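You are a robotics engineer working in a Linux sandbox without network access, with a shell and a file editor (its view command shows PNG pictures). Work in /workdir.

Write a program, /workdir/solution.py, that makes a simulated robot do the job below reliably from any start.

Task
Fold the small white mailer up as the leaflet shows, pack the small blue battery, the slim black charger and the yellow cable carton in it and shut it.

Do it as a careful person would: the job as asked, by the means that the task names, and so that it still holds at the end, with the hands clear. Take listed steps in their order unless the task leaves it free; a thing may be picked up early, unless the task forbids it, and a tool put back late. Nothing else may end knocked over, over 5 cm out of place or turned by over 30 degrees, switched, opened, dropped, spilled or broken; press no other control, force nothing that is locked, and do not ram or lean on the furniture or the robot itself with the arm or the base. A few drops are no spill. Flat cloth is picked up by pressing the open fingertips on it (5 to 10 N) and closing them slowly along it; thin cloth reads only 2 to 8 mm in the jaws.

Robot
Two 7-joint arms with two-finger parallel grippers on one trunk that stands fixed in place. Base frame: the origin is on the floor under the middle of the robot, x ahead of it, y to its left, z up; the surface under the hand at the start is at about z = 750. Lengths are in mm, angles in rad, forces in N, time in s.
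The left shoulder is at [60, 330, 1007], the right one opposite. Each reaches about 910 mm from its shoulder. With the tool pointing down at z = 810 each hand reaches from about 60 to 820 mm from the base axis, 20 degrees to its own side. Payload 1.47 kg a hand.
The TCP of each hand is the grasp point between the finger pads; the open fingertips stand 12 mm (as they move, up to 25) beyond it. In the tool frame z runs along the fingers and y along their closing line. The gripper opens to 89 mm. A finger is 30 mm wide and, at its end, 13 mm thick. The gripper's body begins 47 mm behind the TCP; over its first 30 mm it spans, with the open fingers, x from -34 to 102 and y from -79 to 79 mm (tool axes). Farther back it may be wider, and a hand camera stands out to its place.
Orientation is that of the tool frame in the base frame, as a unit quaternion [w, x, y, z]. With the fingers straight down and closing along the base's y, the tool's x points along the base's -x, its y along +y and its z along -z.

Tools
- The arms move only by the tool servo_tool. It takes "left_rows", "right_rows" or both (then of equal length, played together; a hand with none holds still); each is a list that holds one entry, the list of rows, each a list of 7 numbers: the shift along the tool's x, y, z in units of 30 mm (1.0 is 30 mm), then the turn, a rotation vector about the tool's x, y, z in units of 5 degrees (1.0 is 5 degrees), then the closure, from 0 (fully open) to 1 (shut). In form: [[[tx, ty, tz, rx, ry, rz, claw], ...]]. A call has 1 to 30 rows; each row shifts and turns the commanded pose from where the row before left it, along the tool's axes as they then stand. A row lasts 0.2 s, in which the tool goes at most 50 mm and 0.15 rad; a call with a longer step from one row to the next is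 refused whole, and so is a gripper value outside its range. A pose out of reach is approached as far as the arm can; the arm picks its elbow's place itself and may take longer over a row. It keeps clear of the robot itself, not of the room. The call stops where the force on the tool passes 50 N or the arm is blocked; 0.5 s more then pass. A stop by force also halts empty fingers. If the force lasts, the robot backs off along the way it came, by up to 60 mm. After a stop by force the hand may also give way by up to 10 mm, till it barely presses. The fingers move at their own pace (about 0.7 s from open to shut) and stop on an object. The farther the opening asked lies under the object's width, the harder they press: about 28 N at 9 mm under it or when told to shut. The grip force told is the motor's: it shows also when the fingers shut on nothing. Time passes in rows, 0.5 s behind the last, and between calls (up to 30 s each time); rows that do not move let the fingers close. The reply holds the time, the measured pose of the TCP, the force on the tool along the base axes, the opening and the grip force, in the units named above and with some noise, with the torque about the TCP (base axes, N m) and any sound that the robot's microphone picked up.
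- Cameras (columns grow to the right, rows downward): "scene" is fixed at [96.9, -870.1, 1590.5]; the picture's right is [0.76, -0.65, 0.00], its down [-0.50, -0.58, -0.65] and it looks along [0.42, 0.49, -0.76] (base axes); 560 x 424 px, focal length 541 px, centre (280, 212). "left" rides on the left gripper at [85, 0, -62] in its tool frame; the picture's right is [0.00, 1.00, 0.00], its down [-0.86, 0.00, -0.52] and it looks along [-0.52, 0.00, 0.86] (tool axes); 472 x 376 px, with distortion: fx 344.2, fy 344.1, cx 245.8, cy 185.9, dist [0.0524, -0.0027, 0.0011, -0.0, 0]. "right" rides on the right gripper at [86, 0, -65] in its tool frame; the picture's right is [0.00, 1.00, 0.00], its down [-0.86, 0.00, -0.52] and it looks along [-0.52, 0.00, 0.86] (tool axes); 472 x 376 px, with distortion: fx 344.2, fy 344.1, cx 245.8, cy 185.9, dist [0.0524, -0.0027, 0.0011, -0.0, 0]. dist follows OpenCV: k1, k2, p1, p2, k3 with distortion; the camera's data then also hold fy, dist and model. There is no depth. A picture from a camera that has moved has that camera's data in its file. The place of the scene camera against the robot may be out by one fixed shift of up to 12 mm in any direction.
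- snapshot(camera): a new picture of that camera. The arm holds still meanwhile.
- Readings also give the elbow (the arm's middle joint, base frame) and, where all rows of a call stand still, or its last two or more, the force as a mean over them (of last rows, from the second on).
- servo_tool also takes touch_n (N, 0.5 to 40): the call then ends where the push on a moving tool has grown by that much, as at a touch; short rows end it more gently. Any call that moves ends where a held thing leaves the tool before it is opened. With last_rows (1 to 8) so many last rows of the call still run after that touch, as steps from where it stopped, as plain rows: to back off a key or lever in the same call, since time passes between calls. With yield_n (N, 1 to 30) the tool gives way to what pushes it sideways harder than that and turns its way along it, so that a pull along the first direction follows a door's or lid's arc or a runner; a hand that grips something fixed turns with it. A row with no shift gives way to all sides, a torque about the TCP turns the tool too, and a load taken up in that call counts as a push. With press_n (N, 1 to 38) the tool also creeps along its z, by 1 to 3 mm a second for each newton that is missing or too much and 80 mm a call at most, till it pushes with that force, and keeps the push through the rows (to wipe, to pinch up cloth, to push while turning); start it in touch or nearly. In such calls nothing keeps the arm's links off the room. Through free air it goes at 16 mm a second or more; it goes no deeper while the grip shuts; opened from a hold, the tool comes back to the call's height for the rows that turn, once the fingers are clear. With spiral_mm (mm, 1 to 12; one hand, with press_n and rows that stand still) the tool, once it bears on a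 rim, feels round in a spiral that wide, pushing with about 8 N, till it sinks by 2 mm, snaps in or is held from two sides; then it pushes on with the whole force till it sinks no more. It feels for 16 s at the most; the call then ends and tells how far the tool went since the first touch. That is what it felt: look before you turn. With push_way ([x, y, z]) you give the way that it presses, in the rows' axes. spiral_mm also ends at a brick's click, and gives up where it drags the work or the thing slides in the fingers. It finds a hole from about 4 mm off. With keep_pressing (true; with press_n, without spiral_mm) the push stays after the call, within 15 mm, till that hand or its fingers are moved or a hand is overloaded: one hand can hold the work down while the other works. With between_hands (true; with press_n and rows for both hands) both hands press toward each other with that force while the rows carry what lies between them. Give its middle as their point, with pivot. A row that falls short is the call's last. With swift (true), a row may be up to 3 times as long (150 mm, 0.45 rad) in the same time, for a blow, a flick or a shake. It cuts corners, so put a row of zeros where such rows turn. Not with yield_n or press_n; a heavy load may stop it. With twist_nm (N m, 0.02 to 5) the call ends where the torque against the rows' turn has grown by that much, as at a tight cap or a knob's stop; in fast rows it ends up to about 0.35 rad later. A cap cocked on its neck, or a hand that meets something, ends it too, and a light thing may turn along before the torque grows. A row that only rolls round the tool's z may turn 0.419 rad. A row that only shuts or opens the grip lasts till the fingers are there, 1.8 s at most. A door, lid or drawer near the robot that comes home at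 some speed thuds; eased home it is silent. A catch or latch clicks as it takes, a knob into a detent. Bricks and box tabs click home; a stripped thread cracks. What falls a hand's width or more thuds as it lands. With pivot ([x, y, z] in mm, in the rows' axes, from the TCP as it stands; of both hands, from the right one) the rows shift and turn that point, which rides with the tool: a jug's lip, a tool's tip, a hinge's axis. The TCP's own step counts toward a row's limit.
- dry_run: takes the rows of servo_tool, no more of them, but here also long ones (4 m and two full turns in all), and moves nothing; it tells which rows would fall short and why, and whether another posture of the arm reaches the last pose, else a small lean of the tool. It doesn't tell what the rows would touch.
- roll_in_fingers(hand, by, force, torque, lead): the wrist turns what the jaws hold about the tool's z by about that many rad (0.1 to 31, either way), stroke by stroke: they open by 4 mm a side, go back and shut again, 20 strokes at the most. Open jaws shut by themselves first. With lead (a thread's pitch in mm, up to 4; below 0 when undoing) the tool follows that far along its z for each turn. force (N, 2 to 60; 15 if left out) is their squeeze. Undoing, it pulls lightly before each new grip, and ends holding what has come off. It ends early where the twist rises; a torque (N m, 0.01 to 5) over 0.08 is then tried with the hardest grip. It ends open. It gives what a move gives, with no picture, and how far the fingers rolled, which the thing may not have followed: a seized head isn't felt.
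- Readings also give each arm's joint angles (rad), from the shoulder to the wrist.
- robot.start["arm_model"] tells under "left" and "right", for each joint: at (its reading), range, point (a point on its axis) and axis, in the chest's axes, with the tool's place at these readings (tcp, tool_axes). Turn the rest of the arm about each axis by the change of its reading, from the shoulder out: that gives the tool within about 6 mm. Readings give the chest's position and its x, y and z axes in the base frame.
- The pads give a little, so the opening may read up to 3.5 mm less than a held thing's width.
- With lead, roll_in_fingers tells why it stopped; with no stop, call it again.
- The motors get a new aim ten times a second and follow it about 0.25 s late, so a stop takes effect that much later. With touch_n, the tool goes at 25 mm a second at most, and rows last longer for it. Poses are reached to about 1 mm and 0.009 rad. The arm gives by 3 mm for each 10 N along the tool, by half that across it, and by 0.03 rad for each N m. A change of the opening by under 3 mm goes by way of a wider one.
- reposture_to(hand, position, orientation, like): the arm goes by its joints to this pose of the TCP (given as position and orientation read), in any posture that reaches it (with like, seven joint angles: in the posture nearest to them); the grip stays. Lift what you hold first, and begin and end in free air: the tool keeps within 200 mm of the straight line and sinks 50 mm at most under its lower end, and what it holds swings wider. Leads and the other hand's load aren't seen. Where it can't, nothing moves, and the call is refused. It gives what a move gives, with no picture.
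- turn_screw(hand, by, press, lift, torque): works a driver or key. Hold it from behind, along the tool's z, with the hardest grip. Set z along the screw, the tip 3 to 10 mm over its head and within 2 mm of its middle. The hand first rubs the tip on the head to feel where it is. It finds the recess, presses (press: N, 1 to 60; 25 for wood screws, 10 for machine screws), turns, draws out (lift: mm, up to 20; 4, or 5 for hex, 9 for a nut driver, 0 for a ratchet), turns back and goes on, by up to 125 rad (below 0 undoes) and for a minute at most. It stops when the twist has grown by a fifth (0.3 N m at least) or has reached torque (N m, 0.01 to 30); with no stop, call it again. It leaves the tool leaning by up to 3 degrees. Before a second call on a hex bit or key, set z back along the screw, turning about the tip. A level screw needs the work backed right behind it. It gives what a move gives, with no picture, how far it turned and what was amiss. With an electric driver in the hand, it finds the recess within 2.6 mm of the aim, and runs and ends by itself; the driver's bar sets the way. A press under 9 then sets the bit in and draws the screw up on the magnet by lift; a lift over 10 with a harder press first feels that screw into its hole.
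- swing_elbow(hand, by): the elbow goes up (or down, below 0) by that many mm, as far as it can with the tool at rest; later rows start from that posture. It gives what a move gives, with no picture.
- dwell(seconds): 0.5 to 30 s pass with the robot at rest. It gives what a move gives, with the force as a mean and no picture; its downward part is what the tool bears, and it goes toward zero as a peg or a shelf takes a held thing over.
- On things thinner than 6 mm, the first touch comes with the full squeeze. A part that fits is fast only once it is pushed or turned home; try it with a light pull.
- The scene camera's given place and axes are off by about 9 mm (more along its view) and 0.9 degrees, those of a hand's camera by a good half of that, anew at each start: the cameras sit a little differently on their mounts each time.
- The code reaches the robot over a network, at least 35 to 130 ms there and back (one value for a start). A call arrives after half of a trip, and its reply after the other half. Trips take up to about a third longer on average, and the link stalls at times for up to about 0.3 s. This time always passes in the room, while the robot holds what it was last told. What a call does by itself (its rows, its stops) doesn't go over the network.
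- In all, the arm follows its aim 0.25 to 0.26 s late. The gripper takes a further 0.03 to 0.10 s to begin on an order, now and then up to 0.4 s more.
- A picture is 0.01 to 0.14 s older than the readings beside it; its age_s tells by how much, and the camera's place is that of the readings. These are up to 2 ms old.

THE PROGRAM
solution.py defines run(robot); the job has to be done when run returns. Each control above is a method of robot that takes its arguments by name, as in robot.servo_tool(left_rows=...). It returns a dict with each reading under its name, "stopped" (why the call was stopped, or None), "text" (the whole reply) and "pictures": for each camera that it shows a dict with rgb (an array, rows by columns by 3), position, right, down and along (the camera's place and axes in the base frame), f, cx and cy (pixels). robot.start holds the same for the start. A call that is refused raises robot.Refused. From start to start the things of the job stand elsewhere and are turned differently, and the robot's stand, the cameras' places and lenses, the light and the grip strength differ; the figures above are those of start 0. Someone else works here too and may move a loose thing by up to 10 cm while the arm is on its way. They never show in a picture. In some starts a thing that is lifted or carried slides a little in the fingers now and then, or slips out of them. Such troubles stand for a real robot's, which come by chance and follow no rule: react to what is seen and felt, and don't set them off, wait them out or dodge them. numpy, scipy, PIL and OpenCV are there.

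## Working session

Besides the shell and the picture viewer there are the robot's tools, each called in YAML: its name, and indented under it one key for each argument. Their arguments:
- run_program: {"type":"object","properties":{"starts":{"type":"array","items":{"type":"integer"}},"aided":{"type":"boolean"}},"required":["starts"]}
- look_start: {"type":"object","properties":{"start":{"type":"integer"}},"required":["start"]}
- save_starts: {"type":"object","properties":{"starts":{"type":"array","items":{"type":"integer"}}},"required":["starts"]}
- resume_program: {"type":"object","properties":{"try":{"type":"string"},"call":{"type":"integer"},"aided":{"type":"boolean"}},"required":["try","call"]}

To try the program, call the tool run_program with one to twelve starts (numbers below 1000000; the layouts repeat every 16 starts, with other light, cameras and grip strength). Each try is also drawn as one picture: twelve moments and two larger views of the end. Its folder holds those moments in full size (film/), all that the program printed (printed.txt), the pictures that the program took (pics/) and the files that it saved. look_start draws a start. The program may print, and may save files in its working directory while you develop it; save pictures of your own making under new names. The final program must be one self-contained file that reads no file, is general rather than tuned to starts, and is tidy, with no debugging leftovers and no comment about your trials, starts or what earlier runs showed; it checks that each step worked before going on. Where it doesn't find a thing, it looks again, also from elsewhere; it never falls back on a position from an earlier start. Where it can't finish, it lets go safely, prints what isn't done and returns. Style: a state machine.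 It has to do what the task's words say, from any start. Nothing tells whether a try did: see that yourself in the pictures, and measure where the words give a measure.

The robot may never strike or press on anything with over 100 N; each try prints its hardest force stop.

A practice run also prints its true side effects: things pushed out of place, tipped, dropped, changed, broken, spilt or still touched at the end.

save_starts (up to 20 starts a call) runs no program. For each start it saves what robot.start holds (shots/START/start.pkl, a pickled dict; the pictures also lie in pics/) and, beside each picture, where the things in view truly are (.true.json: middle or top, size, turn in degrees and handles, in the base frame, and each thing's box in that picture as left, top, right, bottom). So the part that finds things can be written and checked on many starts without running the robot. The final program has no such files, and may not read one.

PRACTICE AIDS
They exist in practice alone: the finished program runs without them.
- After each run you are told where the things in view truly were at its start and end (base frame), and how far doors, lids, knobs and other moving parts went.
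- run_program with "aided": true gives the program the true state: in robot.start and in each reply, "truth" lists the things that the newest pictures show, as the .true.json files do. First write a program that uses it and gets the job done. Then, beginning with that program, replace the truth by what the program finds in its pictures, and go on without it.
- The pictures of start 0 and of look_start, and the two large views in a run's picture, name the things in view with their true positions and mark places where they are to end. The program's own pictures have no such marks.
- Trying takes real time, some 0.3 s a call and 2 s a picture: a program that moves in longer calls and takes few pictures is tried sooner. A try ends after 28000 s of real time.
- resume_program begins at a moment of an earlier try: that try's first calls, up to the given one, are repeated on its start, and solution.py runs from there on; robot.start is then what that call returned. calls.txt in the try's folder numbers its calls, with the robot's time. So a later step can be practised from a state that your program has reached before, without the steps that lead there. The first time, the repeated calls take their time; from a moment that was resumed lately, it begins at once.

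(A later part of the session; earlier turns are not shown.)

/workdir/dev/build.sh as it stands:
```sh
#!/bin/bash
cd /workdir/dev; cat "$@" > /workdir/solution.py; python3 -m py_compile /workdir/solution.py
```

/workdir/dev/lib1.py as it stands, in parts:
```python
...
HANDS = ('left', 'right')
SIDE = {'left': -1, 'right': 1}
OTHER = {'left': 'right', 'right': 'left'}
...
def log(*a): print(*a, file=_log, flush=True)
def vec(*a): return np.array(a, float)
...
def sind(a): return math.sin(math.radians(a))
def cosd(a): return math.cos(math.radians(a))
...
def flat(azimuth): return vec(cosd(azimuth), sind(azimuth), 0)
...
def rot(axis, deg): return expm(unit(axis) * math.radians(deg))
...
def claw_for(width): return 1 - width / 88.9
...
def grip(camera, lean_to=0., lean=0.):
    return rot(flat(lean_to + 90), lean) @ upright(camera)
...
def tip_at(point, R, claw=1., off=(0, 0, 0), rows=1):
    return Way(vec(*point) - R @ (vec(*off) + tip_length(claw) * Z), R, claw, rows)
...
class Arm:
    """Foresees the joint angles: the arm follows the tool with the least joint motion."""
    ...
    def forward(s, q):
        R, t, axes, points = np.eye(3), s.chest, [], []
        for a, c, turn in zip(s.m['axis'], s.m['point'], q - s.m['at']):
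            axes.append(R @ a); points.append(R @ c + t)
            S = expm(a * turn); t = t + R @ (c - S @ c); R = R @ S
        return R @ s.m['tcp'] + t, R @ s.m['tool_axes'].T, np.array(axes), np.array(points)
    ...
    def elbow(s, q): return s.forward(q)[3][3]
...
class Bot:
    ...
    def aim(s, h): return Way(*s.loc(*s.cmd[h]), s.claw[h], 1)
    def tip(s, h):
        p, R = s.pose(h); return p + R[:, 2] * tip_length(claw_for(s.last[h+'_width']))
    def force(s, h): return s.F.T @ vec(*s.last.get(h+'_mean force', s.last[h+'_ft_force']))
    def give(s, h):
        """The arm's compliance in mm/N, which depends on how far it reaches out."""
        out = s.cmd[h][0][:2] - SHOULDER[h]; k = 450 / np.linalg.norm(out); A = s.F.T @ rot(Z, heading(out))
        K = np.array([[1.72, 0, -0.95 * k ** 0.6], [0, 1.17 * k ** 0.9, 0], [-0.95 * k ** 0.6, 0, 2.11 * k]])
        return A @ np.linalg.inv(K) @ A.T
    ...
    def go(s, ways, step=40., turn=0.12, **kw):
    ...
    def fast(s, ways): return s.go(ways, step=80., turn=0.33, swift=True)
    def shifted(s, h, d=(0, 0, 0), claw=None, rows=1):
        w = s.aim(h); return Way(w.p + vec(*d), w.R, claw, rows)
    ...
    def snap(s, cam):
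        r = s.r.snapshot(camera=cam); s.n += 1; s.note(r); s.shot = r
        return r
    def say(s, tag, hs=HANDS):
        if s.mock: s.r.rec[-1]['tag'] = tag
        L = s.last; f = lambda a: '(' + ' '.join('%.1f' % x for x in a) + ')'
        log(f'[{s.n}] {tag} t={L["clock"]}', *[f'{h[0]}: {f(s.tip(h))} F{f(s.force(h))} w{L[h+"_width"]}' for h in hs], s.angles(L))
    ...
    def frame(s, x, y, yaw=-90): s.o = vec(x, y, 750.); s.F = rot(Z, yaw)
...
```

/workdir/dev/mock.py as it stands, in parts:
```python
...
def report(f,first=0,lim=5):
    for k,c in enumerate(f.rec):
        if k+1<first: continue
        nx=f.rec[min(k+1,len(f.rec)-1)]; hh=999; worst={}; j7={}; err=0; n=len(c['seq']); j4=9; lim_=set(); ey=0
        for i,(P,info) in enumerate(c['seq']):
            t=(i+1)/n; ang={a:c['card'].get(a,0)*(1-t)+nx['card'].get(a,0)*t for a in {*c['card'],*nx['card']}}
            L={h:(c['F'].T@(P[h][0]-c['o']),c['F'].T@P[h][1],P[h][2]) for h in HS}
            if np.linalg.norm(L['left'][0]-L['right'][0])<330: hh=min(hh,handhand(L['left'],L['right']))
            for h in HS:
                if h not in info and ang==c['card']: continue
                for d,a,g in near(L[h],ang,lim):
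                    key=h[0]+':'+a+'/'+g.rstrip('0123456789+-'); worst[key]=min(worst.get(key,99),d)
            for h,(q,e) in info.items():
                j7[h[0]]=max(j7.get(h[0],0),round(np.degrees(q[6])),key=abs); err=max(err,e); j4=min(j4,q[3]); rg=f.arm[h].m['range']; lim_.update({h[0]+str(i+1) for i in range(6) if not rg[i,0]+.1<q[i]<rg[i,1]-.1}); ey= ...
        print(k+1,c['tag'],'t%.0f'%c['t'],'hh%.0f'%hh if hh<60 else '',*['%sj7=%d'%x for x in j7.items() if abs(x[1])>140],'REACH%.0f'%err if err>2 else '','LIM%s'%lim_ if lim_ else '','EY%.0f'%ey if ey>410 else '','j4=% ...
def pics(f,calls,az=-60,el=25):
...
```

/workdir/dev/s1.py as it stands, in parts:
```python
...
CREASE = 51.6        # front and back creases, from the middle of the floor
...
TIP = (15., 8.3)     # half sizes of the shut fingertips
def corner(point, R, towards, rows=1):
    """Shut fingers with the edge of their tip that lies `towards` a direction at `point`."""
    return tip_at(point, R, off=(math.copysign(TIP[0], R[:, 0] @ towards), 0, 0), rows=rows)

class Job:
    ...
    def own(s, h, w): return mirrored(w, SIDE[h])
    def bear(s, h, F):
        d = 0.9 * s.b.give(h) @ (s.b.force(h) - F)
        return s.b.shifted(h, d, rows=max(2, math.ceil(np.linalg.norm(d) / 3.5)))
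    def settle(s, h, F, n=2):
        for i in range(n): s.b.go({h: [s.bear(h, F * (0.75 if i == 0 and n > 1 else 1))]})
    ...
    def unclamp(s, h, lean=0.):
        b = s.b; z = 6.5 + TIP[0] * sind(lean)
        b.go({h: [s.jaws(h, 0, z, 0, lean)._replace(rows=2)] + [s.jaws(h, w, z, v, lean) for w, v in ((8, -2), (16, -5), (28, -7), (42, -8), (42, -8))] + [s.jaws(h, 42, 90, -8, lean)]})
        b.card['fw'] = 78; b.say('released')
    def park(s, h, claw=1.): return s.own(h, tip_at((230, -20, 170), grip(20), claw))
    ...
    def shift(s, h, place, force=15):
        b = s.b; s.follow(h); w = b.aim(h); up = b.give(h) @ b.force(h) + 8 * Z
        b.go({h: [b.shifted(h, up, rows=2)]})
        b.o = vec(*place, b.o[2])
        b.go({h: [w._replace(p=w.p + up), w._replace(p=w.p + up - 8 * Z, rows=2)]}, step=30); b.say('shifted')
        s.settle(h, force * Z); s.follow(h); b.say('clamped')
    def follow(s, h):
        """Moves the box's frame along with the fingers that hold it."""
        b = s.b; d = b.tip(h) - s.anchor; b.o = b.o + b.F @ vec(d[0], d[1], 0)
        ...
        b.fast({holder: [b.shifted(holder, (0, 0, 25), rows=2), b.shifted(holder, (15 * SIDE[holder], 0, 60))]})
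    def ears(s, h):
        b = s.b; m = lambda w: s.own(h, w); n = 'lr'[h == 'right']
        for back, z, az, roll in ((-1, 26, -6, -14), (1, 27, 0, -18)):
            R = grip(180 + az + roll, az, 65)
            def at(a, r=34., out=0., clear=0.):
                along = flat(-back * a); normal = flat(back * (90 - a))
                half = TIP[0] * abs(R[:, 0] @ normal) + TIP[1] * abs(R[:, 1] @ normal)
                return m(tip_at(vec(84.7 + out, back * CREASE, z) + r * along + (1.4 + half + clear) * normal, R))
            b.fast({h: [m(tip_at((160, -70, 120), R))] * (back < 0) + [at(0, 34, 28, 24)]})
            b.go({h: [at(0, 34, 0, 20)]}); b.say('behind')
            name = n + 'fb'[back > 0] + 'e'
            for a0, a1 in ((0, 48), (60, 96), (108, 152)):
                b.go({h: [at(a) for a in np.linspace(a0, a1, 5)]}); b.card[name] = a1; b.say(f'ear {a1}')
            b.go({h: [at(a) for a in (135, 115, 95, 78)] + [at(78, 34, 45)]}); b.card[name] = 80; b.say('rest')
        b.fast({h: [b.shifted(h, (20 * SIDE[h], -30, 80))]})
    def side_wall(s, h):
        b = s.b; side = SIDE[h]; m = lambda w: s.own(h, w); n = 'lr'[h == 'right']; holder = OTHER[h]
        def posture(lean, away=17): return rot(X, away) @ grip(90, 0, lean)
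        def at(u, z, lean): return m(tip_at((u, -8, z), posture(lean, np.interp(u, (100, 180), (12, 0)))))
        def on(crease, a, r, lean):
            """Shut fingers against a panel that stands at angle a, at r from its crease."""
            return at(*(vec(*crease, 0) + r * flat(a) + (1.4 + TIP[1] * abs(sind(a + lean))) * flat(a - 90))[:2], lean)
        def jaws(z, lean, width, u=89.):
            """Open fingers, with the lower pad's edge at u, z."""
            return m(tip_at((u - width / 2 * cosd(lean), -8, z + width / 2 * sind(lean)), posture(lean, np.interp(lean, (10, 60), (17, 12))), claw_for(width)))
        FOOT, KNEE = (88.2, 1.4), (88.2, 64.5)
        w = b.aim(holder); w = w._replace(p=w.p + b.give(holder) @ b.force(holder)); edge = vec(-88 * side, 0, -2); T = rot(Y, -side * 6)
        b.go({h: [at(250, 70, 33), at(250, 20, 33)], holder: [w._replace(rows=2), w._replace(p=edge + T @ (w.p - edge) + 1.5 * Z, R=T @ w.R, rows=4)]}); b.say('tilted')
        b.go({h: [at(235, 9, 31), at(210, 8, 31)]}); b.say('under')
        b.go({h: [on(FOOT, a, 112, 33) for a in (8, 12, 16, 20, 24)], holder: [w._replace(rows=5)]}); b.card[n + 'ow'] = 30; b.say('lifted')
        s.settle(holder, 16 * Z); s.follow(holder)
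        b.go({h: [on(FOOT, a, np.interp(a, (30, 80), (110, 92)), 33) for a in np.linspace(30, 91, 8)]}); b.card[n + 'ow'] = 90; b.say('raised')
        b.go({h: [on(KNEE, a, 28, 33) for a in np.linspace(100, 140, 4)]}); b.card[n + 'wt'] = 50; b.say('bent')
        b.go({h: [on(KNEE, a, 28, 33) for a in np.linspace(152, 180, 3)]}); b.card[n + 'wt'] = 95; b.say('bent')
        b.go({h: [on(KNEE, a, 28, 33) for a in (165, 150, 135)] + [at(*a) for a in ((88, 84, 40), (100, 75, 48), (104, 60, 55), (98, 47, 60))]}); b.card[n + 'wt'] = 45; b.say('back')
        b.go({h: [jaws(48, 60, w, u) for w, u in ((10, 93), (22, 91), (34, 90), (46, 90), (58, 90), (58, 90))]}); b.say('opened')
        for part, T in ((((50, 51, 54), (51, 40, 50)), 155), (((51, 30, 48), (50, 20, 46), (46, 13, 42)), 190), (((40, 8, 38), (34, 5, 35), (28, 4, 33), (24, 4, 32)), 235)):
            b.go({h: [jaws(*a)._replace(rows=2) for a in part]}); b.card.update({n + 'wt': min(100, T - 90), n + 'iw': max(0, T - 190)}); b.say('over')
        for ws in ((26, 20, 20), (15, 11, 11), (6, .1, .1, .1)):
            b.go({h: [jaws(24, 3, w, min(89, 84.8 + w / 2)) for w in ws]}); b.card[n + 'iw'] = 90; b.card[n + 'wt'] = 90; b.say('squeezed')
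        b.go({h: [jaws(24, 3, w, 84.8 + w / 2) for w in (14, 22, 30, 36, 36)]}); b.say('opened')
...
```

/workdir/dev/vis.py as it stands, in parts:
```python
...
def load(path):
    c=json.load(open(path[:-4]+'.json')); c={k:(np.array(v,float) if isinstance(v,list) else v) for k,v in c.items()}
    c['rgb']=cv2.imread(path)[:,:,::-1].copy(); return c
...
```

```bash
cd /workdir; python3 - <<'E'
s=open('dev/s1.py').read()
i=s.index("    def ears(s, h):")
s=s[:i]+'''    def ears(s, h):
        b = s.b; m = lambda w: s.own(h, w); n = 'lr'[h == 'right']
        for back, z, az, roll, lean, r in ((-1, 26, -6, -14, 65, 34), (1, 28, -10, 0, 70, 30)):
            R = grip(180 + az + roll, az, lean)
            def at(a, out=0., clear=0.):
                along = flat(-back * a); normal = flat(back * (90 - a))
                half = TIP[0] * abs(R[:, 0] @ normal) + TIP[1] * abs(R[:, 1] @ normal)
                return m(tip_at(vec(84.7 + out, back * CREASE, z) + r * along + (1.4 + half + clear) * normal, R))
            b.fast({h: [m(tip_at((160, -70, 120), R))] * (back < 0) + [at(0, 34, 30)]})
            b.go({h: [at(0, 0, 28)]}); b.say('behind')
            name = n + 'fb'[back > 0] + 'e'
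            for a0, a1 in ((0, 48), (60, 96), (108, 152)):
                b.go({h: [at(a) for a in np.linspace(a0, a1, 5)]}); b.card[name] = a1; b.say(f'ear {a1}')
            b.go({h: [at(a) for a in (135, 115, 95, 78)] + [at(78, 48)]}); b.card[name] = 80; b.say('rest')
        b.fast({h: [b.shifted(h, (20 * SIDE[h], -30, 80))]})
    def ear_jaws(s, h, width, z): return s.own(h, tip_at((84.7, 4 - z * 0.1, z), grip(270, 270, 10), claw_for(width)))
    def hold_ears(s, h):
        b = s.b; n = 'lr'[h == 'right']
        b.fast({h: [s.own(h, tip_at((140, -20, 130), grip(270, 270, 10), claw_for(56)))]})
        b.go({h: [s.ear_jaws(h, 56, 90), s.ear_jaws(h, 56, 22)]}); b.say('around')
        b.go({h: [s.ear_jaws(h, w, 22) for w in (40, 25, 12, 0, 0, 0)]}); b.card.update({n + 'fe': 90, n + 'be': 90, 'bw': 91}); b.say('pinched')
        for i in range(4):
            b.go({h: [s.bear(h, 25 * Z)]}); b.say('down')
            if b.force(h)[2] > 21 or b.tip(h)[2] < 9: break
        s.anchor = vec(84.7 * SIDE[h], b.tip(h)[1], 0)
    def side_wall(s, h):
        b = s.b; side = SIDE[h]; m = lambda w: s.own(h, w); n = 'lr'[h == 'right']; holder = OTHER[h]
        def posture(lean, away=29): return rot(X, away) @ grip(90, 0, lean)
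        def at(u, z, lean): return m(tip_at((u, -5, z), posture(lean, np.interp(u, (110, 185), (29, 0)))))
        def on(crease, a, r, lean):
            """Shut fingers against a panel that stands at angle a, at r from its crease."""
            return at(*(vec(*crease, 0) + r * flat(a) + (1.4 + TIP[1] * abs(sind(a + lean))) * flat(a - 90))[:2], lean)
        def jaws(z, lean, width, u=89.5):
            """Open fingers, with the outer pad's edge at u, z."""
            return m(tip_at((u - width / 2 * cosd(lean), -5, z + width / 2 * sind(lean) * cosd(29)), posture(lean), claw_for(width)))
        FOOT, KNEE = (88.2, 1.4), (88.2, 64.5)
        w = b.aim(holder); w = w._replace(p=w.p + b.give(holder) @ b.force(holder)); edge = vec(-88 * side, 0, -2); T = rot(Y, -side * 10)
        b.fast({h: [at(250, 110, 33)]})
        b.go({h: [at(250, 70, 33), at(250, 20, 33)], holder: [w._replace(rows=2), w._replace(p=edge + T @ (w.p - edge) + 1.5 * Z, R=T @ w.R, rows=4)]}); b.say('tilted')
        b.go({h: [at(235, 10, 31), at(205, 10, 31)]}); b.say('under')
        b.go({h: [on(FOOT, a, 112, 33) for a in (10, 14, 18, 22, 26)], holder: [w._replace(rows=5)]}); b.card[n + 'ow'] = 30; b.say('lifted')
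        s.settle(holder, 18 * Z); s.follow(holder); b.say('held')
        b.go({h: [on(FOOT, a, np.interp(a, (30, 80), (110, 92)), 33) for a in np.linspace(30, 60, 4)]}); b.card[n + 'ow'] = 60; b.say('raised')
        b.go({h: [on(FOOT, a, np.interp(a, (30, 80), (110, 92)), 33) for a in np.linspace(68, 91, 4)]}); b.card[n + 'ow'] = 90; b.say('raised')
        b.go({h: [on(KNEE, a, 30, 33) for a in np.linspace(100, 140, 4)]}); b.card[n + 'wt'] = 50; b.say('bent')
        b.go({h: [on(KNEE, a, 30, 33) for a in np.linspace(152, 180, 3)]}); b.card[n + 'wt'] = 90; b.say('bent')
        b.go({h: [on(KNEE, a, r, 33) for a, r in ((172, 36), (165, 42), (160, 47))]}); b.card[n + 'wt'] = 70; b.say('eased')
        inner = vec(46, 83, 0)
        b.go({h: [jaws(inner[1] - w * sind(30) * cosd(29), 30, w, inner[0] + w * cosd(30)) for w in (8, 18, 30, 42, 54, 54)]}); b.say('opened')
        for part, T in ((((54, 27, 50, 90.5), (50, 20, 46), (46, 13, 42)), 190), (((40, 8, 38), (34, 5, 35)), 215), (((30, 4, 33), (27, 4, 32)), 235)):
            b.go({h: [jaws(*a)._replace(rows=2) for a in part]}); b.card.update({n + 'wt': min(100, T - 90), n + 'iw': max(0, T - 190)}); b.say('over')
        for ws in ((26, 20, 20), (15, 11, 11), (6, .1, .1, .1)):
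            b.go({h: [jaws(27, 2, w, min(89.5, 84.8 + w / 2)) for w in ws]}); b.card[n + 'iw'] = 90; b.card[n + 'wt'] = 90; b.say('squeezed')
        b.snap(h)
        b.go({h: [jaws(27, 2, w, 84.8 + w / 2) for w in (14, 22, 30, 36, 36)]}); b.say('opened')
        b.go({h: [jaws(110, 2, 36, 102.8)]}); b.say('clear')
'''
open('dev/s1.py','w').write(s)
E
cat > dev/r1.py <<'E'
def run(robot):
    j = Job(robot); b = j.b; W, A = 'right', 'left'
    try:
        b.frame(393, -61); b.card.update(fw=90, bw=83, lfe=76, lbe=71)
        if b.mock: b.fast({W: [j.jaws(W, 0, 6, 0, 7)], A: [j.own(A, tip_at((145, 19, 28), grip(170, -10, 70)))]})
        j.anchor = vec(51.1, -CREASE, 0); j.follow(W)
        b.fast({A: [b.shifted(A, (20 * SIDE[A], -30, 80))]})
        j.hold_ears(A); j.unclamp(W, 7); b.card['fw'] = 91
        b.fast({W: [j.park(W)]})
        j.shift(A, (395, 50), 18); j.ears(W)
        j.side_wall(W)
    except RuntimeError as e: log('ABORT', e)
E
dev/build.sh lib1.py s1.py r1.py; python3 dev/mock.py 2 | cut -c1-200
```

```text
2  t5  lj7=-161    
3  t6  lj7=-159   EY425 
4  t7  lj7=-151   EY415 
5 around t9 hh15    
6 pinched t10 hh15     l:lfe/back-5 l:lfe/pad-5 l:lbe/pad-5 l:lbe/back-4 r:fw/back-1 r:fw/pad-1
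7 down t12 hh16     l:lfe/back-7 l:lbe/pad-5 l:lfe/pad-5 l:lfe/link-5 l:lfe/heel-4 l:lbe/back-3
8 released t15 hh17     l:lfe/back-7 l:lfe/link-5 l:lfe/heel-4 l:lbe/pad-4 l:lfe/pad-4 r:fw/back-2
9  t16     
10  t17      l:lbe/pad-1 l:lfe/back-1 l:lfe/pad-1 l:lbe/back-0 l:lfe/heel-0 l:lfe/link1
11 shifted t19      l:lbe/pad-1 l:lfe/back-1 l:lfe/pad-1 l:lfe/heel-0 l:lbe/back-0 l:lfe/link1
12  t20      l:base/pad-4 l:low/pad-4 l:lbe/pad-4 l:lfe/back-4 l:lfe/pad-4 l:lfe/heel-2
13 clamped t21      l:table/pad-10 l:fw/body-7 l:lfe/back-6 l:base/pad-5 l:lfe/pad-5 l:low/pad-5
14  t24     
15  t27  rj7=-159     l:table/pad-10 l:base/pad-5 l:low/pad-5 l:lfe/body-4 l:base/back-3 l:low/back-3
16 behind t28  rj7=-158    
17 ear 48 t29  rj7=-156     l:table/pad-10 l:base/pad-5 l:low/pad-5 l:lfe/body-4 l:base/back-3 l:low/back-3
18 ear 96 t31  rj7=-153     l:table/pad-10 l:base/pad-5 l:low/pad-5 l:lfe/body-4 l:base/back-3 l:low/back-3
19 ear 152 t33  rj7=-152     l:table/pad-10 l:base/pad-5 l:low/pad-5 l:lfe/body-4 l:base/back-3 l:low/back-3
20 rest t34  rj7=-153     l:table/pad-10 l:base/pad-5 l:low/pad-5 l:lfe/body-4 l:base/back-3 l:low/back-3
21  t35  rj7=-161    
22 behind t36  rj7=-160    
23 ear 48 t38  rj7=-165     l:table/pad-10 l:base/pad-5 l:low/pad-5 l:lfe/body-4 l:base/back-3 l:low/back-3
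24 ear 96 t39  rj7=-167     l:table/pad-10 l:base/pad-5 l:low/pad-5 l:lfe/body-4 l:base/back-3 l:low/back-3
25 ear 152 t41  rj7=-166     l:table/pad-10 l:base/pad-5 l:low/pad-5 l:lfe/body-4 l:base/back-3 l:low/back-3
26 rest t43  rj7=-167     l:table/pad-10 l:base/pad-5 l:low/pad-5 l:lfe/body-4 l:base/back-3 l:low/back-3
27  t44  rj7=-162    
28  t45     
29 tilted t47  lj7=-172     l:table/pad-10 l:lfe/link-8 l:lfe/back-7 l:lfe/pad-6 l:lfe/heel-5 l:base/pad-5
30 under t48      r:riw/pad3
31 lifted t50  lj7=-159     l:table/pad-10 r:riw/back-7 l:lfe/link-7 l:lfe/back-6 l:lfe/pad-6 r:riw/pad-5
32  t51      l:table/pad-16 l:lfe/body-10 l:base/back-8 r:riw/back-7 l:table/back-7 l:low/back-7
33 held t52      l:table/pad-25 l:lfe/body-17 l:table/back-16 l:fw/body-12 l:low/back-8 r:riw/back-7
34 raised t54      l:table/pad-25 l:lfe/body-17 l:table/back-16 l:low/back-8 l:base/back-6 l:base/pad-5
35 raised t55      l:table/pad-25 l:lfe/body-17 l:table/back-16 l:low/back-8 l:base/back-6 l:base/pad-5
36 bent t56      l:table/pad-25 l:lfe/body-17 l:table/back-16 l:low/back-8 l:base/back-6 l:base/pad-5
37 bent t58 hh56     l:table/pad-25 l:lfe/body-17 l:table/back-16 l:low/back-8 l:base/back-6 l:base/pad-5
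38 eased t59 hh43     l:table/pad-25 l:lfe/body-17 l:table/back-16 l:low/back-8 l:base/back-6 l:base/pad-5
39 opened t61 hh43     l:table/pad-25 l:lfe/body-17 l:table/back-16 l:low/back-8 l:base/back-6 r:row/pad-6
40 over t62 hh38 rj7=-233  LIM{'r5'}   l:table/pad-25 l:lfe/body-17 l:table/back-16 l:low/back-8 l:base/back-6 r:riw/pad-5
41 over t64 hh15 rj7=-245  LIM{'r5'}   l:table/pad-25 l:lfe/body-17 l:table/back-16 l:low/back-8 l:base/back-6 r:riw/pad-5
42 over t65 hh8 rj7=-245  LIM{'r5'}   l:table/pad-25 l:lfe/body-17 l:table/back-16 l:low/back-8 l:base/back-6 r:riw/pad-5
43 squeezed t66 hh6 rj7=-247  LIM{'r5'}   l:table/pad-25 l:lfe/body-17 l:table/back-16 l:low/back-8 l:base/back-6 l:base/pad-5
44 squeezed t68 hh10 rj7=-246  LIM{'r5'}   r:rfe/pad-5 r:rbe/pad-4 r:rfe/back-4 r:row/pad-0 r:rwt/back-0 r:riw/back-0
45 squeezed t69 hh12 rj7=-246  LIM{'r5'}   r:rfe/back-8 r:riw/back-6 r:rfe/pad-6 r:riw/pad-6 r:rwt/pad-5 r:rwt/back-5
46 opened t71 hh13 rj7=-246  LIM{'r5'}   r:rfe/pad-3 r:rbe/pad-2 r:rfe/back-2 r:riw/back1 r:riw/pad1 r:rwt/back1
47 clear t72 hh30 rj7=-268  LIM{'r5'}   r:tf/cam3
```

```bash
cd /workdir; cat > /tmp/scan3.py <<'E'
import sys,os; sys.path.insert(0,'/workdir/dev'); os.chdir('/tmp/mock')
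exec(open('/workdir/dev/lib1.py').read())
st=pickle.load(open('/workdir/shots/8/start.pkl','rb'))
arm={h:Arm(st['arm_model'][h],st['chest position']) for h in HANDS}
print(np.degrees(arm['right'].m['range']).round())
def top(h,p,R,q):
    a=arm[h]
    for i in range(12): q=a.follow(q,p,R)
    for i in range(200):
        at,S,ax,pt=a.forward(q); J=np.r_[np.cross(ax,at-pt).T/300,ax.T]; nl=np.linalg.svd(J)[2][-1]*.04
        q1=max((q+nl,q-nl),key=lambda x:a.elbow(x)[2]); q1=a.follow(q1,p,R)
        if a.elbow(q1)[2]<=a.elbow(q)[2]: break
        q=q1
    return q
for Xb in (360,420,500):
  for Yb,yaw in ((50,-90),(120,-90),(50,-110),(0,-120),(-30,-90),(0,-75)):
    F=rot(Z,yaw); o=vec(Xb,Yb,750); out=[]
    for h,ws in (('right',[tip_at((u,0,z),rot(X,aw)@grip(270,0,l)) for u,z,l,aw in ((75,27,2,8),(70,70,30,8),(100,90,33,8),(210,10,31,0),(250,10,33,0))]),('left',[tip_at((-85,0,15),grip(270,270,10))])):
        q=vec(*st[h+'_joint angles'])
        for w in ws:
            q=top(h,o+F@w.p,F@w.R,q); out.append('%s(%d %d %d)'%(h[0],*np.degrees(q[4:])))
    print(Xb,Yb,yaw,*out)
E
python3 /tmp/scan3.py
```

```text
[[-175.  175.]
 [-116.  118.]
 [-175.  175.]
 [  -3.  181.]
 [-175.  175.]
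 [ -95.  178.]
 [-175.  175.]]
360 50 -90 r(-10 23 -124) r(70 16 -202) r(68 22 -205) r(66 32 -223) r(62 37 -228) l(-17 17 -129)
360 120 -90 r(-10 27 -118) r(24 313 1103) r(31 312 1093) r(38 308 1068) r(40 305 1058) l(-15 14 -143)
360 50 -110 r(-14 27 -96) r(-2 -8 -115) r(-44 -7 -89) r(-75 -29 -88) r(-86 -32 -95) l(-6 14 -162)
360 0 -120 r(-15 27 -88) r(-67 -11 -54) r(-95 -14 -32) r(-66 -31 -100) r(-91 -31 -108) l(-3 16 -169)
360 -30 -90 r(-8 20 -134) r(65 23 -208) r(61 31 -211) r(55 38 -228) r(50 43 -233) l(-18 20 -119)
360 0 -75 r(-3 20 -152) r(57 32 -216) r(54 40 -219) r(45 44 -228) r(42 48 -231) l(-21 23 -101)
420 50 -90 r(-7 25 -131) r(64 20 -202) r(64 26 -207) r(60 34 -220) r(58 38 -225) l(-14 18 -137)
420 120 -90 r(-8 29 -125) r(61 16 -193) r(65 20 -200) r(66 29 -215) r(66 33 -221) l(-11 15 -150)
420 50 -110 r(-12 28 -104) r(76 2 -187) r(81 5 -194) r(94 19 -221) r(90 24 -225) l(-3 16 -169)
420 0 -120 r(-14 27 -96) r(-3 -8 -114) r(-52 -7 -80) r(-71 -29 -89) r(-82 -32 -96) l(-1 19 -176)
420 -30 -90 r(-6 21 -141) r(61 26 -210) r(59 33 -213) r(52 39 -225) r(49 44 -230) l(-15 22 -127)
420 0 -75 r(-1 23 -159) r(52 35 -216) r(51 42 -219) r(42 47 -224) r(39 51 -228) l(-18 23 -109)
500 50 -90 r(-5 29 -139) r(55 25 -200) r(58 30 -206) r(53 37 -214) r(52 41 -220) l(-10 21 -145)
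500 120 -90 r(1434 1114 -494) r(1492 1102 -551) r(1497 1106 -558) r(1496 1114 -569) r(1497 1117 -575) l(-7 18 -156)
500 50 -110 r(-10 31 -112) r(63 7 -183) r(71 11 -193) r(82 22 -215) r(82 26 -222) l(-1 21 -175)
500 0 -120 r(-12 30 -104) r(70 2 -181) r(79 5 -192) r(95 18 -219) r(93 23 -225) l(1 25 -183)
500 -30 -90 r(-4 25 -148) r(55 30 -209) r(55 36 -213) r(47 42 -220) r(46 47 -224) l(-11 25 -136)
500 0 -75 r(0 27 -166) r(47 40 -213) r(47 46 -217) r(37 52 -219) r(36 57 -223) l(-15 26 -118)
```

```bash
cd /workdir; python3 - <<'E'
s=open('dev/s1.py').read()
i=s.index("    def ear_jaws(s, h")
s=s[:i].replace("        b.fast({h: [b.shifted(h, (20 * SIDE[h], -30, 80))]})\n","")+'''    def ear_jaws(s, h, width, z): return s.own(h, tip_at((84.7, 6 - z * 0.1, z), grip(270, 270, 13), claw_for(width)))
    def hold_ears(s, h):
        b = s.b; n = 'lr'[h == 'right']
        b.fast({h: [b.shifted(h, (10 * SIDE[h], -30, 60)), s.own(h, tip_at((130, -20, 120), grip(225, 270, 8), claw_for(56))), s.ear_jaws(h, 56, 100)]})
        b.go({h: [s.ear_jaws(h, 56, 22)]}); b.say('around')
        b.go({h: [s.ear_jaws(h, w, 22) for w in (40, 25, 12, 0, 0, 0)]}); b.card.update({n + 'fe': 90, n + 'be': 90, 'bw': 91}); b.say('pinched')
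        for i in range(4):
            b.go({h: [s.bear(h, 25 * Z)]}); b.say('down')
            if b.force(h)[2] > 21 or b.tip(h)[2] < 11: break
        s.anchor = vec(84.7 * SIDE[h], b.tip(h)[1], 0)
    def raise_side(s, h):
        b = s.b; m = lambda w: s.own(h, w); n = 'lr'[h == 'right']; holder = OTHER[h]
        R = grip(170, -10, 56)
        def at(u, z): return m(corner((u, -10, z), R, Z))
        def on(a, r): return at(*(vec(88.2, 1.4, 0) + r * flat(a) + 1.4 * flat(a - 90))[:2])
        w = b.aim(holder); w = w._replace(p=w.p + b.give(holder) @ b.force(holder))
        b.go({h: [at(170, 60), at(245, 55), at(245, 30)], holder: [w._replace(rows=5), w._replace(p=w.p + 42 * Z, rows=4)]}); b.say('aloft')
        b.go({h: [at(198, 30)]}); b.say('under')
        b.go({h: [on(a, 112) for a in (17, 20, 23, 26, 29)], holder: [w._replace(rows=5)]}); b.card[n + 'ow'] = 29; b.say('lifted')
        s.settle(holder, 20 * Z); s.follow(holder); b.say('held')
        b.go({h: [on(a, np.interp(a, (30, 80), (112, 98))) for a in np.linspace(36, 92, 8)]}); b.card[n + 'ow'] = 90; b.say('raised')
        b.go({h: [on(a, 98) for a in (75, 60, 45)] + [at(215, 80)]}); b.card[n + 'ow'] = 51; b.say('rest')
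    def side_wall(s, h):
        b = s.b; m = lambda w: s.own(h, w); n = 'lr'[h == 'right']
        def posture(lean): return rot(X, 9) @ grip(270, 0, lean)
        def at(u, z): return m(tip_at((u, -2, z), posture(6)))
        def on(crease, a, r):
            """Shut fingers against a panel that stands at angle a, at r from its crease."""
            return at(*(vec(*crease, 0) + r * flat(a) + (1.4 + TIP[1] * abs(sind(a + 6))) * flat(a - 90))[:2])
        def jaws(z, width, u=89.8, lean=6):
            """Open fingers, with the outer pad's edge at u, z."""
            return m(tip_at((u - width / 2 * cosd(lean), -2, z + width / 2 * sind(lean)), posture(lean), claw_for(width)))
        FOOT, KNEE = (88.2, 1.4), (88.2, 64.5)
        b.fast({h: [m(tip_at((215, -10, 100), grip(225, 0, 10))), at(200, 85)]}); b.say('behind')
        b.go({h: [at(175, 88), at(150, 92), at(125, 96), at(108, 96), on(KNEE, 92, 31)]}); b.card[n + 'ow'] = 90; b.say('raised')
        b.go({h: [on(KNEE, a, 31) for a in np.linspace(102, 140, 4)]}); b.card[n + 'wt'] = 50; b.say('bent')
        b.go({h: [on(KNEE, a, 31) for a in np.linspace(152, 176, 3)]}); b.card[n + 'wt'] = 90; b.say('bent')
        b.go({h: [at(52, 72), at(46, 73)]}); b.card[n + 'wt'] = 82; b.say('eased')
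        b.go({h: [jaws(73.5 - w * sind(6), w, 46 + w) for w in (8, 18, 30, 42, 50, 50)]}); b.say('opened')
        for part, T in ((((62, 47, 92), (56, 44), (50, 43)), 195), (((44, 41), (38, 38)), 215), (((32, 35), (27, 32)), 230)):
            b.go({h: [jaws(*a)._replace(rows=2) for a in part]}); b.card.update({n + 'wt': min(100, T - 90), n + 'iw': max(0, T - 190)}); b.say('over')
        for ws in ((26, 20, 20), (15, 11, 11), (6, .1, .1, .1)):
            b.go({h: [jaws(25, w, min(89.8, 84.8 + w / 2), np.interp(w, (10, 32), (0, 6))) for w in ws]}); b.card[n + 'iw'] = 90; b.card[n + 'wt'] = 90; b.say('squeezed')
        b.go({h: [jaws(25, w, 84.8 + w / 2, 0) for w in (14, 22, 30, 36, 36)]}); b.say('opened')
        b.go({h: [jaws(110, 36, 102.8, 0)]}); b.say('clear')
        b.snap(h)
'''
s=s.replace("d = 0.9 * s.b.give(h) @ (s.b.force(h) - F)","d = 0.9 * s.b.give(h) @ (s.b.force(h) - F) * (not s.b.mock)")
open('dev/s1.py','w').write(s)
m=open('dev/mock.py').read()
m=m.replace("'j4=%.1f'%j4 if j4<.7 else ''","*['%sj56=%d,%d'%(h[0],*np.degrees(q[4:6])) for h,(q,e) in info.items() if q[5]<.25]")
open('dev/mock.py','w').write(m)
E
cat > dev/r1.py <<'E'
def run(robot):
    j = Job(robot); b = j.b; W, A = 'right', 'left'
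    try:
        b.frame(393, -61); b.card.update(fw=90, bw=83, lfe=76, lbe=71)
        if b.mock: b.fast({W: [j.jaws(W, 0, 6, 0, 7)], A: [j.own(A, tip_at((145, 19, 28), grip(170, -10, 70)))]})
        j.anchor = vec(51.1, -CREASE, 0); j.follow(W)
        j.hold_ears(A); j.unclamp(W, 7); b.card['fw'] = 91
        b.fast({W: [j.park(W)]})
        j.shift(A, (405, 40), 18); j.ears(W); j.raise_side(W)
        j.side_wall(W)
    except RuntimeError as e: log('ABORT', e)
E
dev/build.sh lib1.py s1.py r1.py; python3 dev/mock.py 2 | sed 's/l:l[fb]e\/[a-z]*-\?[0-9]*//g' | cut -c1-200
```

```text
2  t7 hh19 lj7=-160   
3 around t8 hh14   
4 pinched t10 hh14        r:fw/back-1 r:fw/pad-1
5 down t11 hh14       
6 down t12 hh14       
7 down t13 hh14       
8 down t14 hh14       
9 released t17 hh13    r:fw/back-2 r:fw/pad-2    
10  t18    
11  t19        
12 shifted t21        
13  t22        
14 clamped t23        
15  t26    
16  t29  rj7=-158       
17 behind t30  rj7=-157   
18 ear 48 t31  rj7=-155        r:rfe/pad1
19 ear 96 t33  rj7=-152        r:rfe/pad-0
20 ear 152 t34  rj7=-151        r:rfe/back-1 r:rfe/pad-1
21 rest t36  rj7=-151        r:rfe/pad3 r:rfe/back3
22  t37  rj7=-159   
23 behind t38  rj7=-159   
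24 ear 48 t40  rj7=-164        r:rbe/back1 r:rbe/pad1
25 ear 96 t41  rj7=-166        r:rbe/pad0 r:rbe/back4
26 ear 152 t43  rj7=-165        r:rbe/pad-0 r:rbe/back3
27 rest t45  rj7=-166        r:rbe/pad2
28 aloft t47  lj7=-141 rj7=-163       
29 under t48  rj7=-161    r:riw/pad2
30 lifted t50  rj7=-160    r:riw/back-7 r:riw/pad-6    
31  t51        
32 held t52        
33 raised t54  rj7=-153    r:riw/pad-3     r:riw/back5
34 rest t55  rj7=-152       
35 behind t57  rj7=-157       
36 raised t59 hh45 rj7=-153    r:riw/back-8 r:riw/pad-5 r:riw/heel-4   
37 bent t60 hh28    r:riw/back-2     r:riw/pad-1
38 bent t62 hh6        r:riw/pad-1
39 eased t63 hh6        r:riw/pad-1
40 opened t64 hh9        r:riw/pad-1 r:rwt/pad1
41 over t66 hh0    r:rfe/pad-3 r:riw/pad-2    
42 over t68 hh1    r:rfe/pad-5 r:rbe/pad-5 r:rfe/back-3 r:riw/pad-3  
43 over t69 hh4    r:rbe/pad-5 r:rfe/pad-5 r:riw/pad-4 r:rfe/back-4 r:rbe/back-2 
44 squeezed t70 hh7    r:rbe/pad-4 r:rfe/pad-4 r:rfe/back-4 r:riw/pad-2 r:rbe/back-2 
45 squeezed t71 hh9    r:rbe/pad-5 r:rfe/pad-5 r:rfe/back-4 r:rbe/back-2 r:row/pad0 r:row/back0
46 squeezed t73 hh9    r:rfe/back-7 r:rfe/pad-5 r:rbe/pad-5 r:riw/back-5 r:riw/pad-5 r:row/back-5
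47 opened t74 hh9    r:rbe/pad-3 r:rfe/back-3 r:rfe/pad-3 r:rbe/back-2 r:riw/back2 r:riw/pad2
48 clear t76 hh9   
```

```bash
cd /workdir; sed -i 's/tip_at((84.7, 6 - z \* 0.1, z), grip(270, 270, 13)/tip_at((84.7, 8 - z * 0.1, z), grip(270, 270, 21)/; s/def posture(lean): return rot(X, 9)/def posture(lean): return rot(X, 8)/; s/posture(6)/posture(10)/; s/sind(a + 6)/sind(a + 10)/; s/u=89.8, lean=6/u=89.8, lean=10/; s/73.5 - w \* sind(6)/73.5 - w * sind(10)/; s/(10, 32), (0, 6)/(10, 32), (0, 10)/; s/(62, 47, 92)/(60, 47, 92)/' dev/s1.py; dev/build.sh lib1.py s1.py r1.py; python3 dev/mock.py 2 '[4,30,33,36,38,40,42,46]' -75 20 | sed 's/[lr]:[lr][fb]e\/[a-z]*-\?[0-9]*//g' | cut -c1-200 | sed -n '1,10p;26,50p'
```

```text
2  t7 hh18 lj7=-160   
3 around t8 hh13   
4 pinched t10 hh13        r:fw/back-1 r:fw/pad-1
5 down t11 hh13        
6 down t12 hh13        
7 down t13 hh13        
8 down t14 hh13        
9 released t17 hh12    r:fw/back-2 r:fw/pad-2    
10  t18    
11  t19        
27 rest t45  rj7=-166         
28 aloft t47  rj7=-163        
29 under t48  rj7=-161    r:riw/pad2
30 lifted t50  rj7=-160    lj56=-59,13 r:riw/back-7 r:riw/pad-6    
31  t51     lj56=-59,13     
32 held t52     lj56=-59,13     
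33 raised t54  rj7=-153    r:riw/pad-3     
34 rest t55  rj7=-152        
35 behind t57  rj7=-165        
36 raised t59 hh55 rj7=-161    r:riw/back-8 r:riw/pad-3 r:riw/heel-2   
37 bent t60 hh34 rj7=-148        r:riw/back-1 r:riw/pad-1
38 bent t62 hh16 rj7=-144        r:riw/pad-0 
39 eased t63 hh12 rj7=-142        r:riw/pad-1 
40 opened t64 hh16 rj7=-145    r:rwt/pad-2     r:riw/pad-1
41 over t66 hh9 rj7=-145         r:riw/pad-0
42 over t68 hh9 rj7=-146         
43 over t69 hh10 rj7=-146       r:riw/pad-3  
44 squeezed t70 hh10        r:riw/pad-2 
45 squeezed t71 hh10        r:row/pad0 r:row/back0
46 squeezed t73 hh10       r:riw/back-5 r:riw/pad-5 r:row/back-5
47 opened t74 hh10        r:riw/back2 r:riw/pad2
48 clear t76 hh10   
```

View /workdir/pics/a.png

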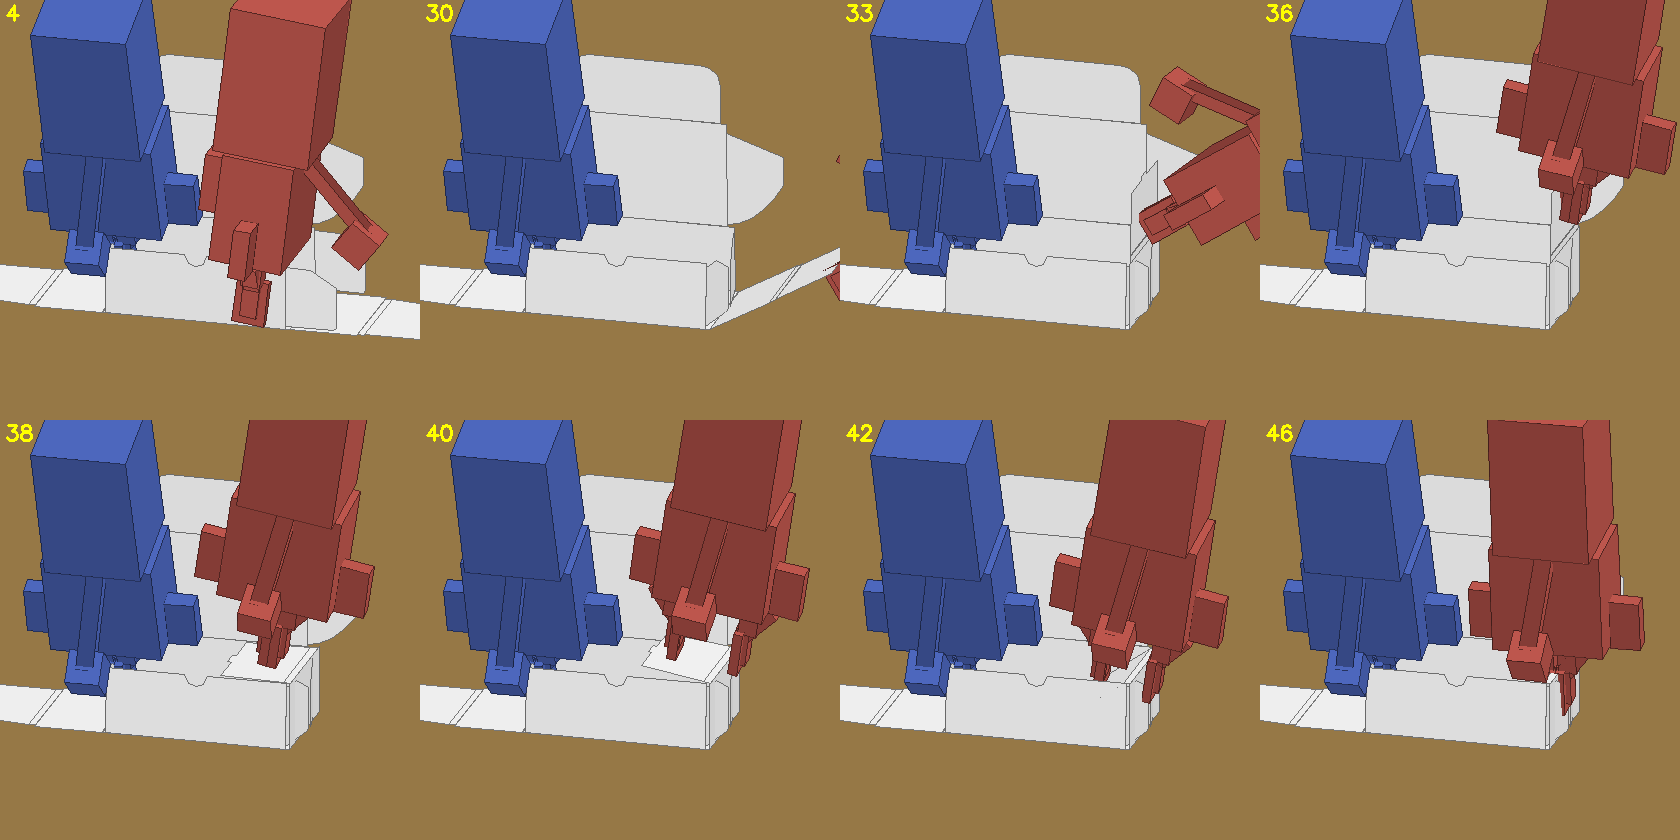

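resume_program:
  try: "045_start8"
  call: 81
  aided: true

```text
start 8: the program ran to its end; ended at 199 s after 48 calls; force stops 0; side effects: spares mailer left front ear is still touched; spares mailer left back ear is still touched; picture: runs/046_start8/film.png
truly, at the start (base frame, mm): small white mailer middle [484.0, 35.0, 751.0], turned -89.0 degrees; small blue battery middle [651.0, 280.0, 759.0], turned -34.0 degrees; small white mailer inside top [488.0, 35.0, 753.0], turned -89.0 degrees; slim black charger middle [575.0, -246.0, 758.0], turned 107.0 degrees; yellow cable carton middle [587.0, -321.0, 758.0], turned -111.0 degrees; small white mailer left front ear middle [401.0, 141.0, 751.0], turned to -0.0 degrees (shut 90.0, open 0.0); small white mailer left outer wall middle [482.0, 155.0, 751.0], turned to -0.0 degrees (shut 90.0, open 0.0); small white mailer left wall top middle [482.0, 190.0, 751.0], turned to -0.0 degrees (shut 90.0, open 0.0); small white mailer left inner wall middle [481.0, 224.0, 751.0], turned to 0.0 degrees (shut 90.0, open 0.0); small white mailer front wall middle [401.0, 34.0, 751.0], turned to 0.0 degrees (shut 90.0, open 0.0); small white mailer left back ear middle [564.0, 143.0, 751.0], turned to 0.0 degrees (shut 90.0, open 0.0); small white mailer right inner wall middle [486.0, -154.0, 751.0], turned to 0.0 degrees (shut 90.0, open 0.0); small white mailer right wall top middle [485.0, -120.0, 751.0], turned to -0.0 degrees (shut 90.0, open 0.0); small white mailer back wall middle [567.0, 36.0, 751.0], turned to -0.0 degrees (shut 90.0, open 0.0); small white mailer right front ear middle [403.0, -74.0, 751.0], turned to -0.0 degrees (shut 90.0, open 0.0); small white mailer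 right outer wall middle [485.0, -85.0, 751.0], turned to -0.0 degrees (shut 90.0, open 0.0)
truly, at the end (base frame, mm): small white mailer middle [405.0, 39.0, 752.0], turned -90.0 degrees; small white mailer inside top [409.0, 39.0, 753.0], turned -90.0 degrees; slim black charger middle [575.0, -246.0, 758.0], turned 107.0 degrees; yellow cable carton middle [587.0, -321.0, 758.0], turned -111.0 degrees; small white mailer left front ear middle [377.0, 124.0, 781.0], turned to 89.4 degrees (shut 90.0, open 0.0); small white mailer left back ear middle [435.0, 124.0, 782.0], turned to 89.4 degrees (shut 90.0, open 0.0); small white mailer left outer wall middle [405.0, 159.0, 752.0], turned to 0.8 degrees (shut 90.0, open 0.0); small white mailer right lid wing middle [460.0, -61.0, 865.0], turned to 0.1 degrees (shut 90.0, open 0.0); small white mailer left wall top middle [405.0, 194.0, 752.0], turned to 0.1 degrees (shut 90.0, open 0.0); small white mailer left lid wing middle [460.0, 139.0, 864.0], turned to 1.1 degrees (shut 90.0, open 0.0); small white mailer front wall middle [354.0, 39.0, 783.0], turned to 91.7 degrees (shut 90.0, open 0.0); small white mailer back wall middle [458.0, 39.0, 784.0], turned to 87.7 degrees (shut 90.0, open 0.0); small white mailer right front ear middle [376.0, -50.0, 782.0], turned to 79.0 degrees (shut 90.0, open 0.0); small white mailer lid middle [460.0, 39.0, 865.0], turned to 1.0 degrees (shut 90.0, open 0.0); small white mailer right back ear middle [438.0, -58.0, 783.0], turned to 57.6 degrees (shut 90.0, open 0.0); small white mailer left inner wall middle [406.0, 228.0, 753.0], turned to 0.6 degrees (shut 90.0, open 0.0)
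truly, parts that move: small white mailer left front ear turns from 90 (shut) to 0 (open) degrees: -0 at the start, -11 to 151.1 on the way, 89.4 at the end; small white mailer left outer wall turns from 90 (shut) to 0 (open) degrees: -0 at the start, -1.2 to 2 on the way, 0.8 at the end; small white mailer left wall top turns from 90 (shut) to 0 (open) degrees: -0 at the start, -1.1 to 0.4 on the way, 0.1 at the end; small white mailer left inner wall turns from 90 (shut) to 0 (open) degrees: 0 at the start, 0 to 1.2 on the way, 0.6 at the end; small white mailer front wall turns from 90 (shut) to 0 (open) degrees: 0 at the start, 0 to 92.7 on the way, 91.7 at the end; small white mailer left back ear turns from 90 (shut) to 0 (open) degrees: 0 at the start, -39.5 to 140.4 on the way, 89.4 at the end; small white mailer right inner wall turns from 90 (shut) to 0 (open) degrees: 0 at the start, 0 to 11.2 on the way, 1.3 at the end; small white mailer right wall top turns from 90 (shut) to 0 (open) degrees: -0 at the start, -0 to -0 on the way, -0 at the end
```

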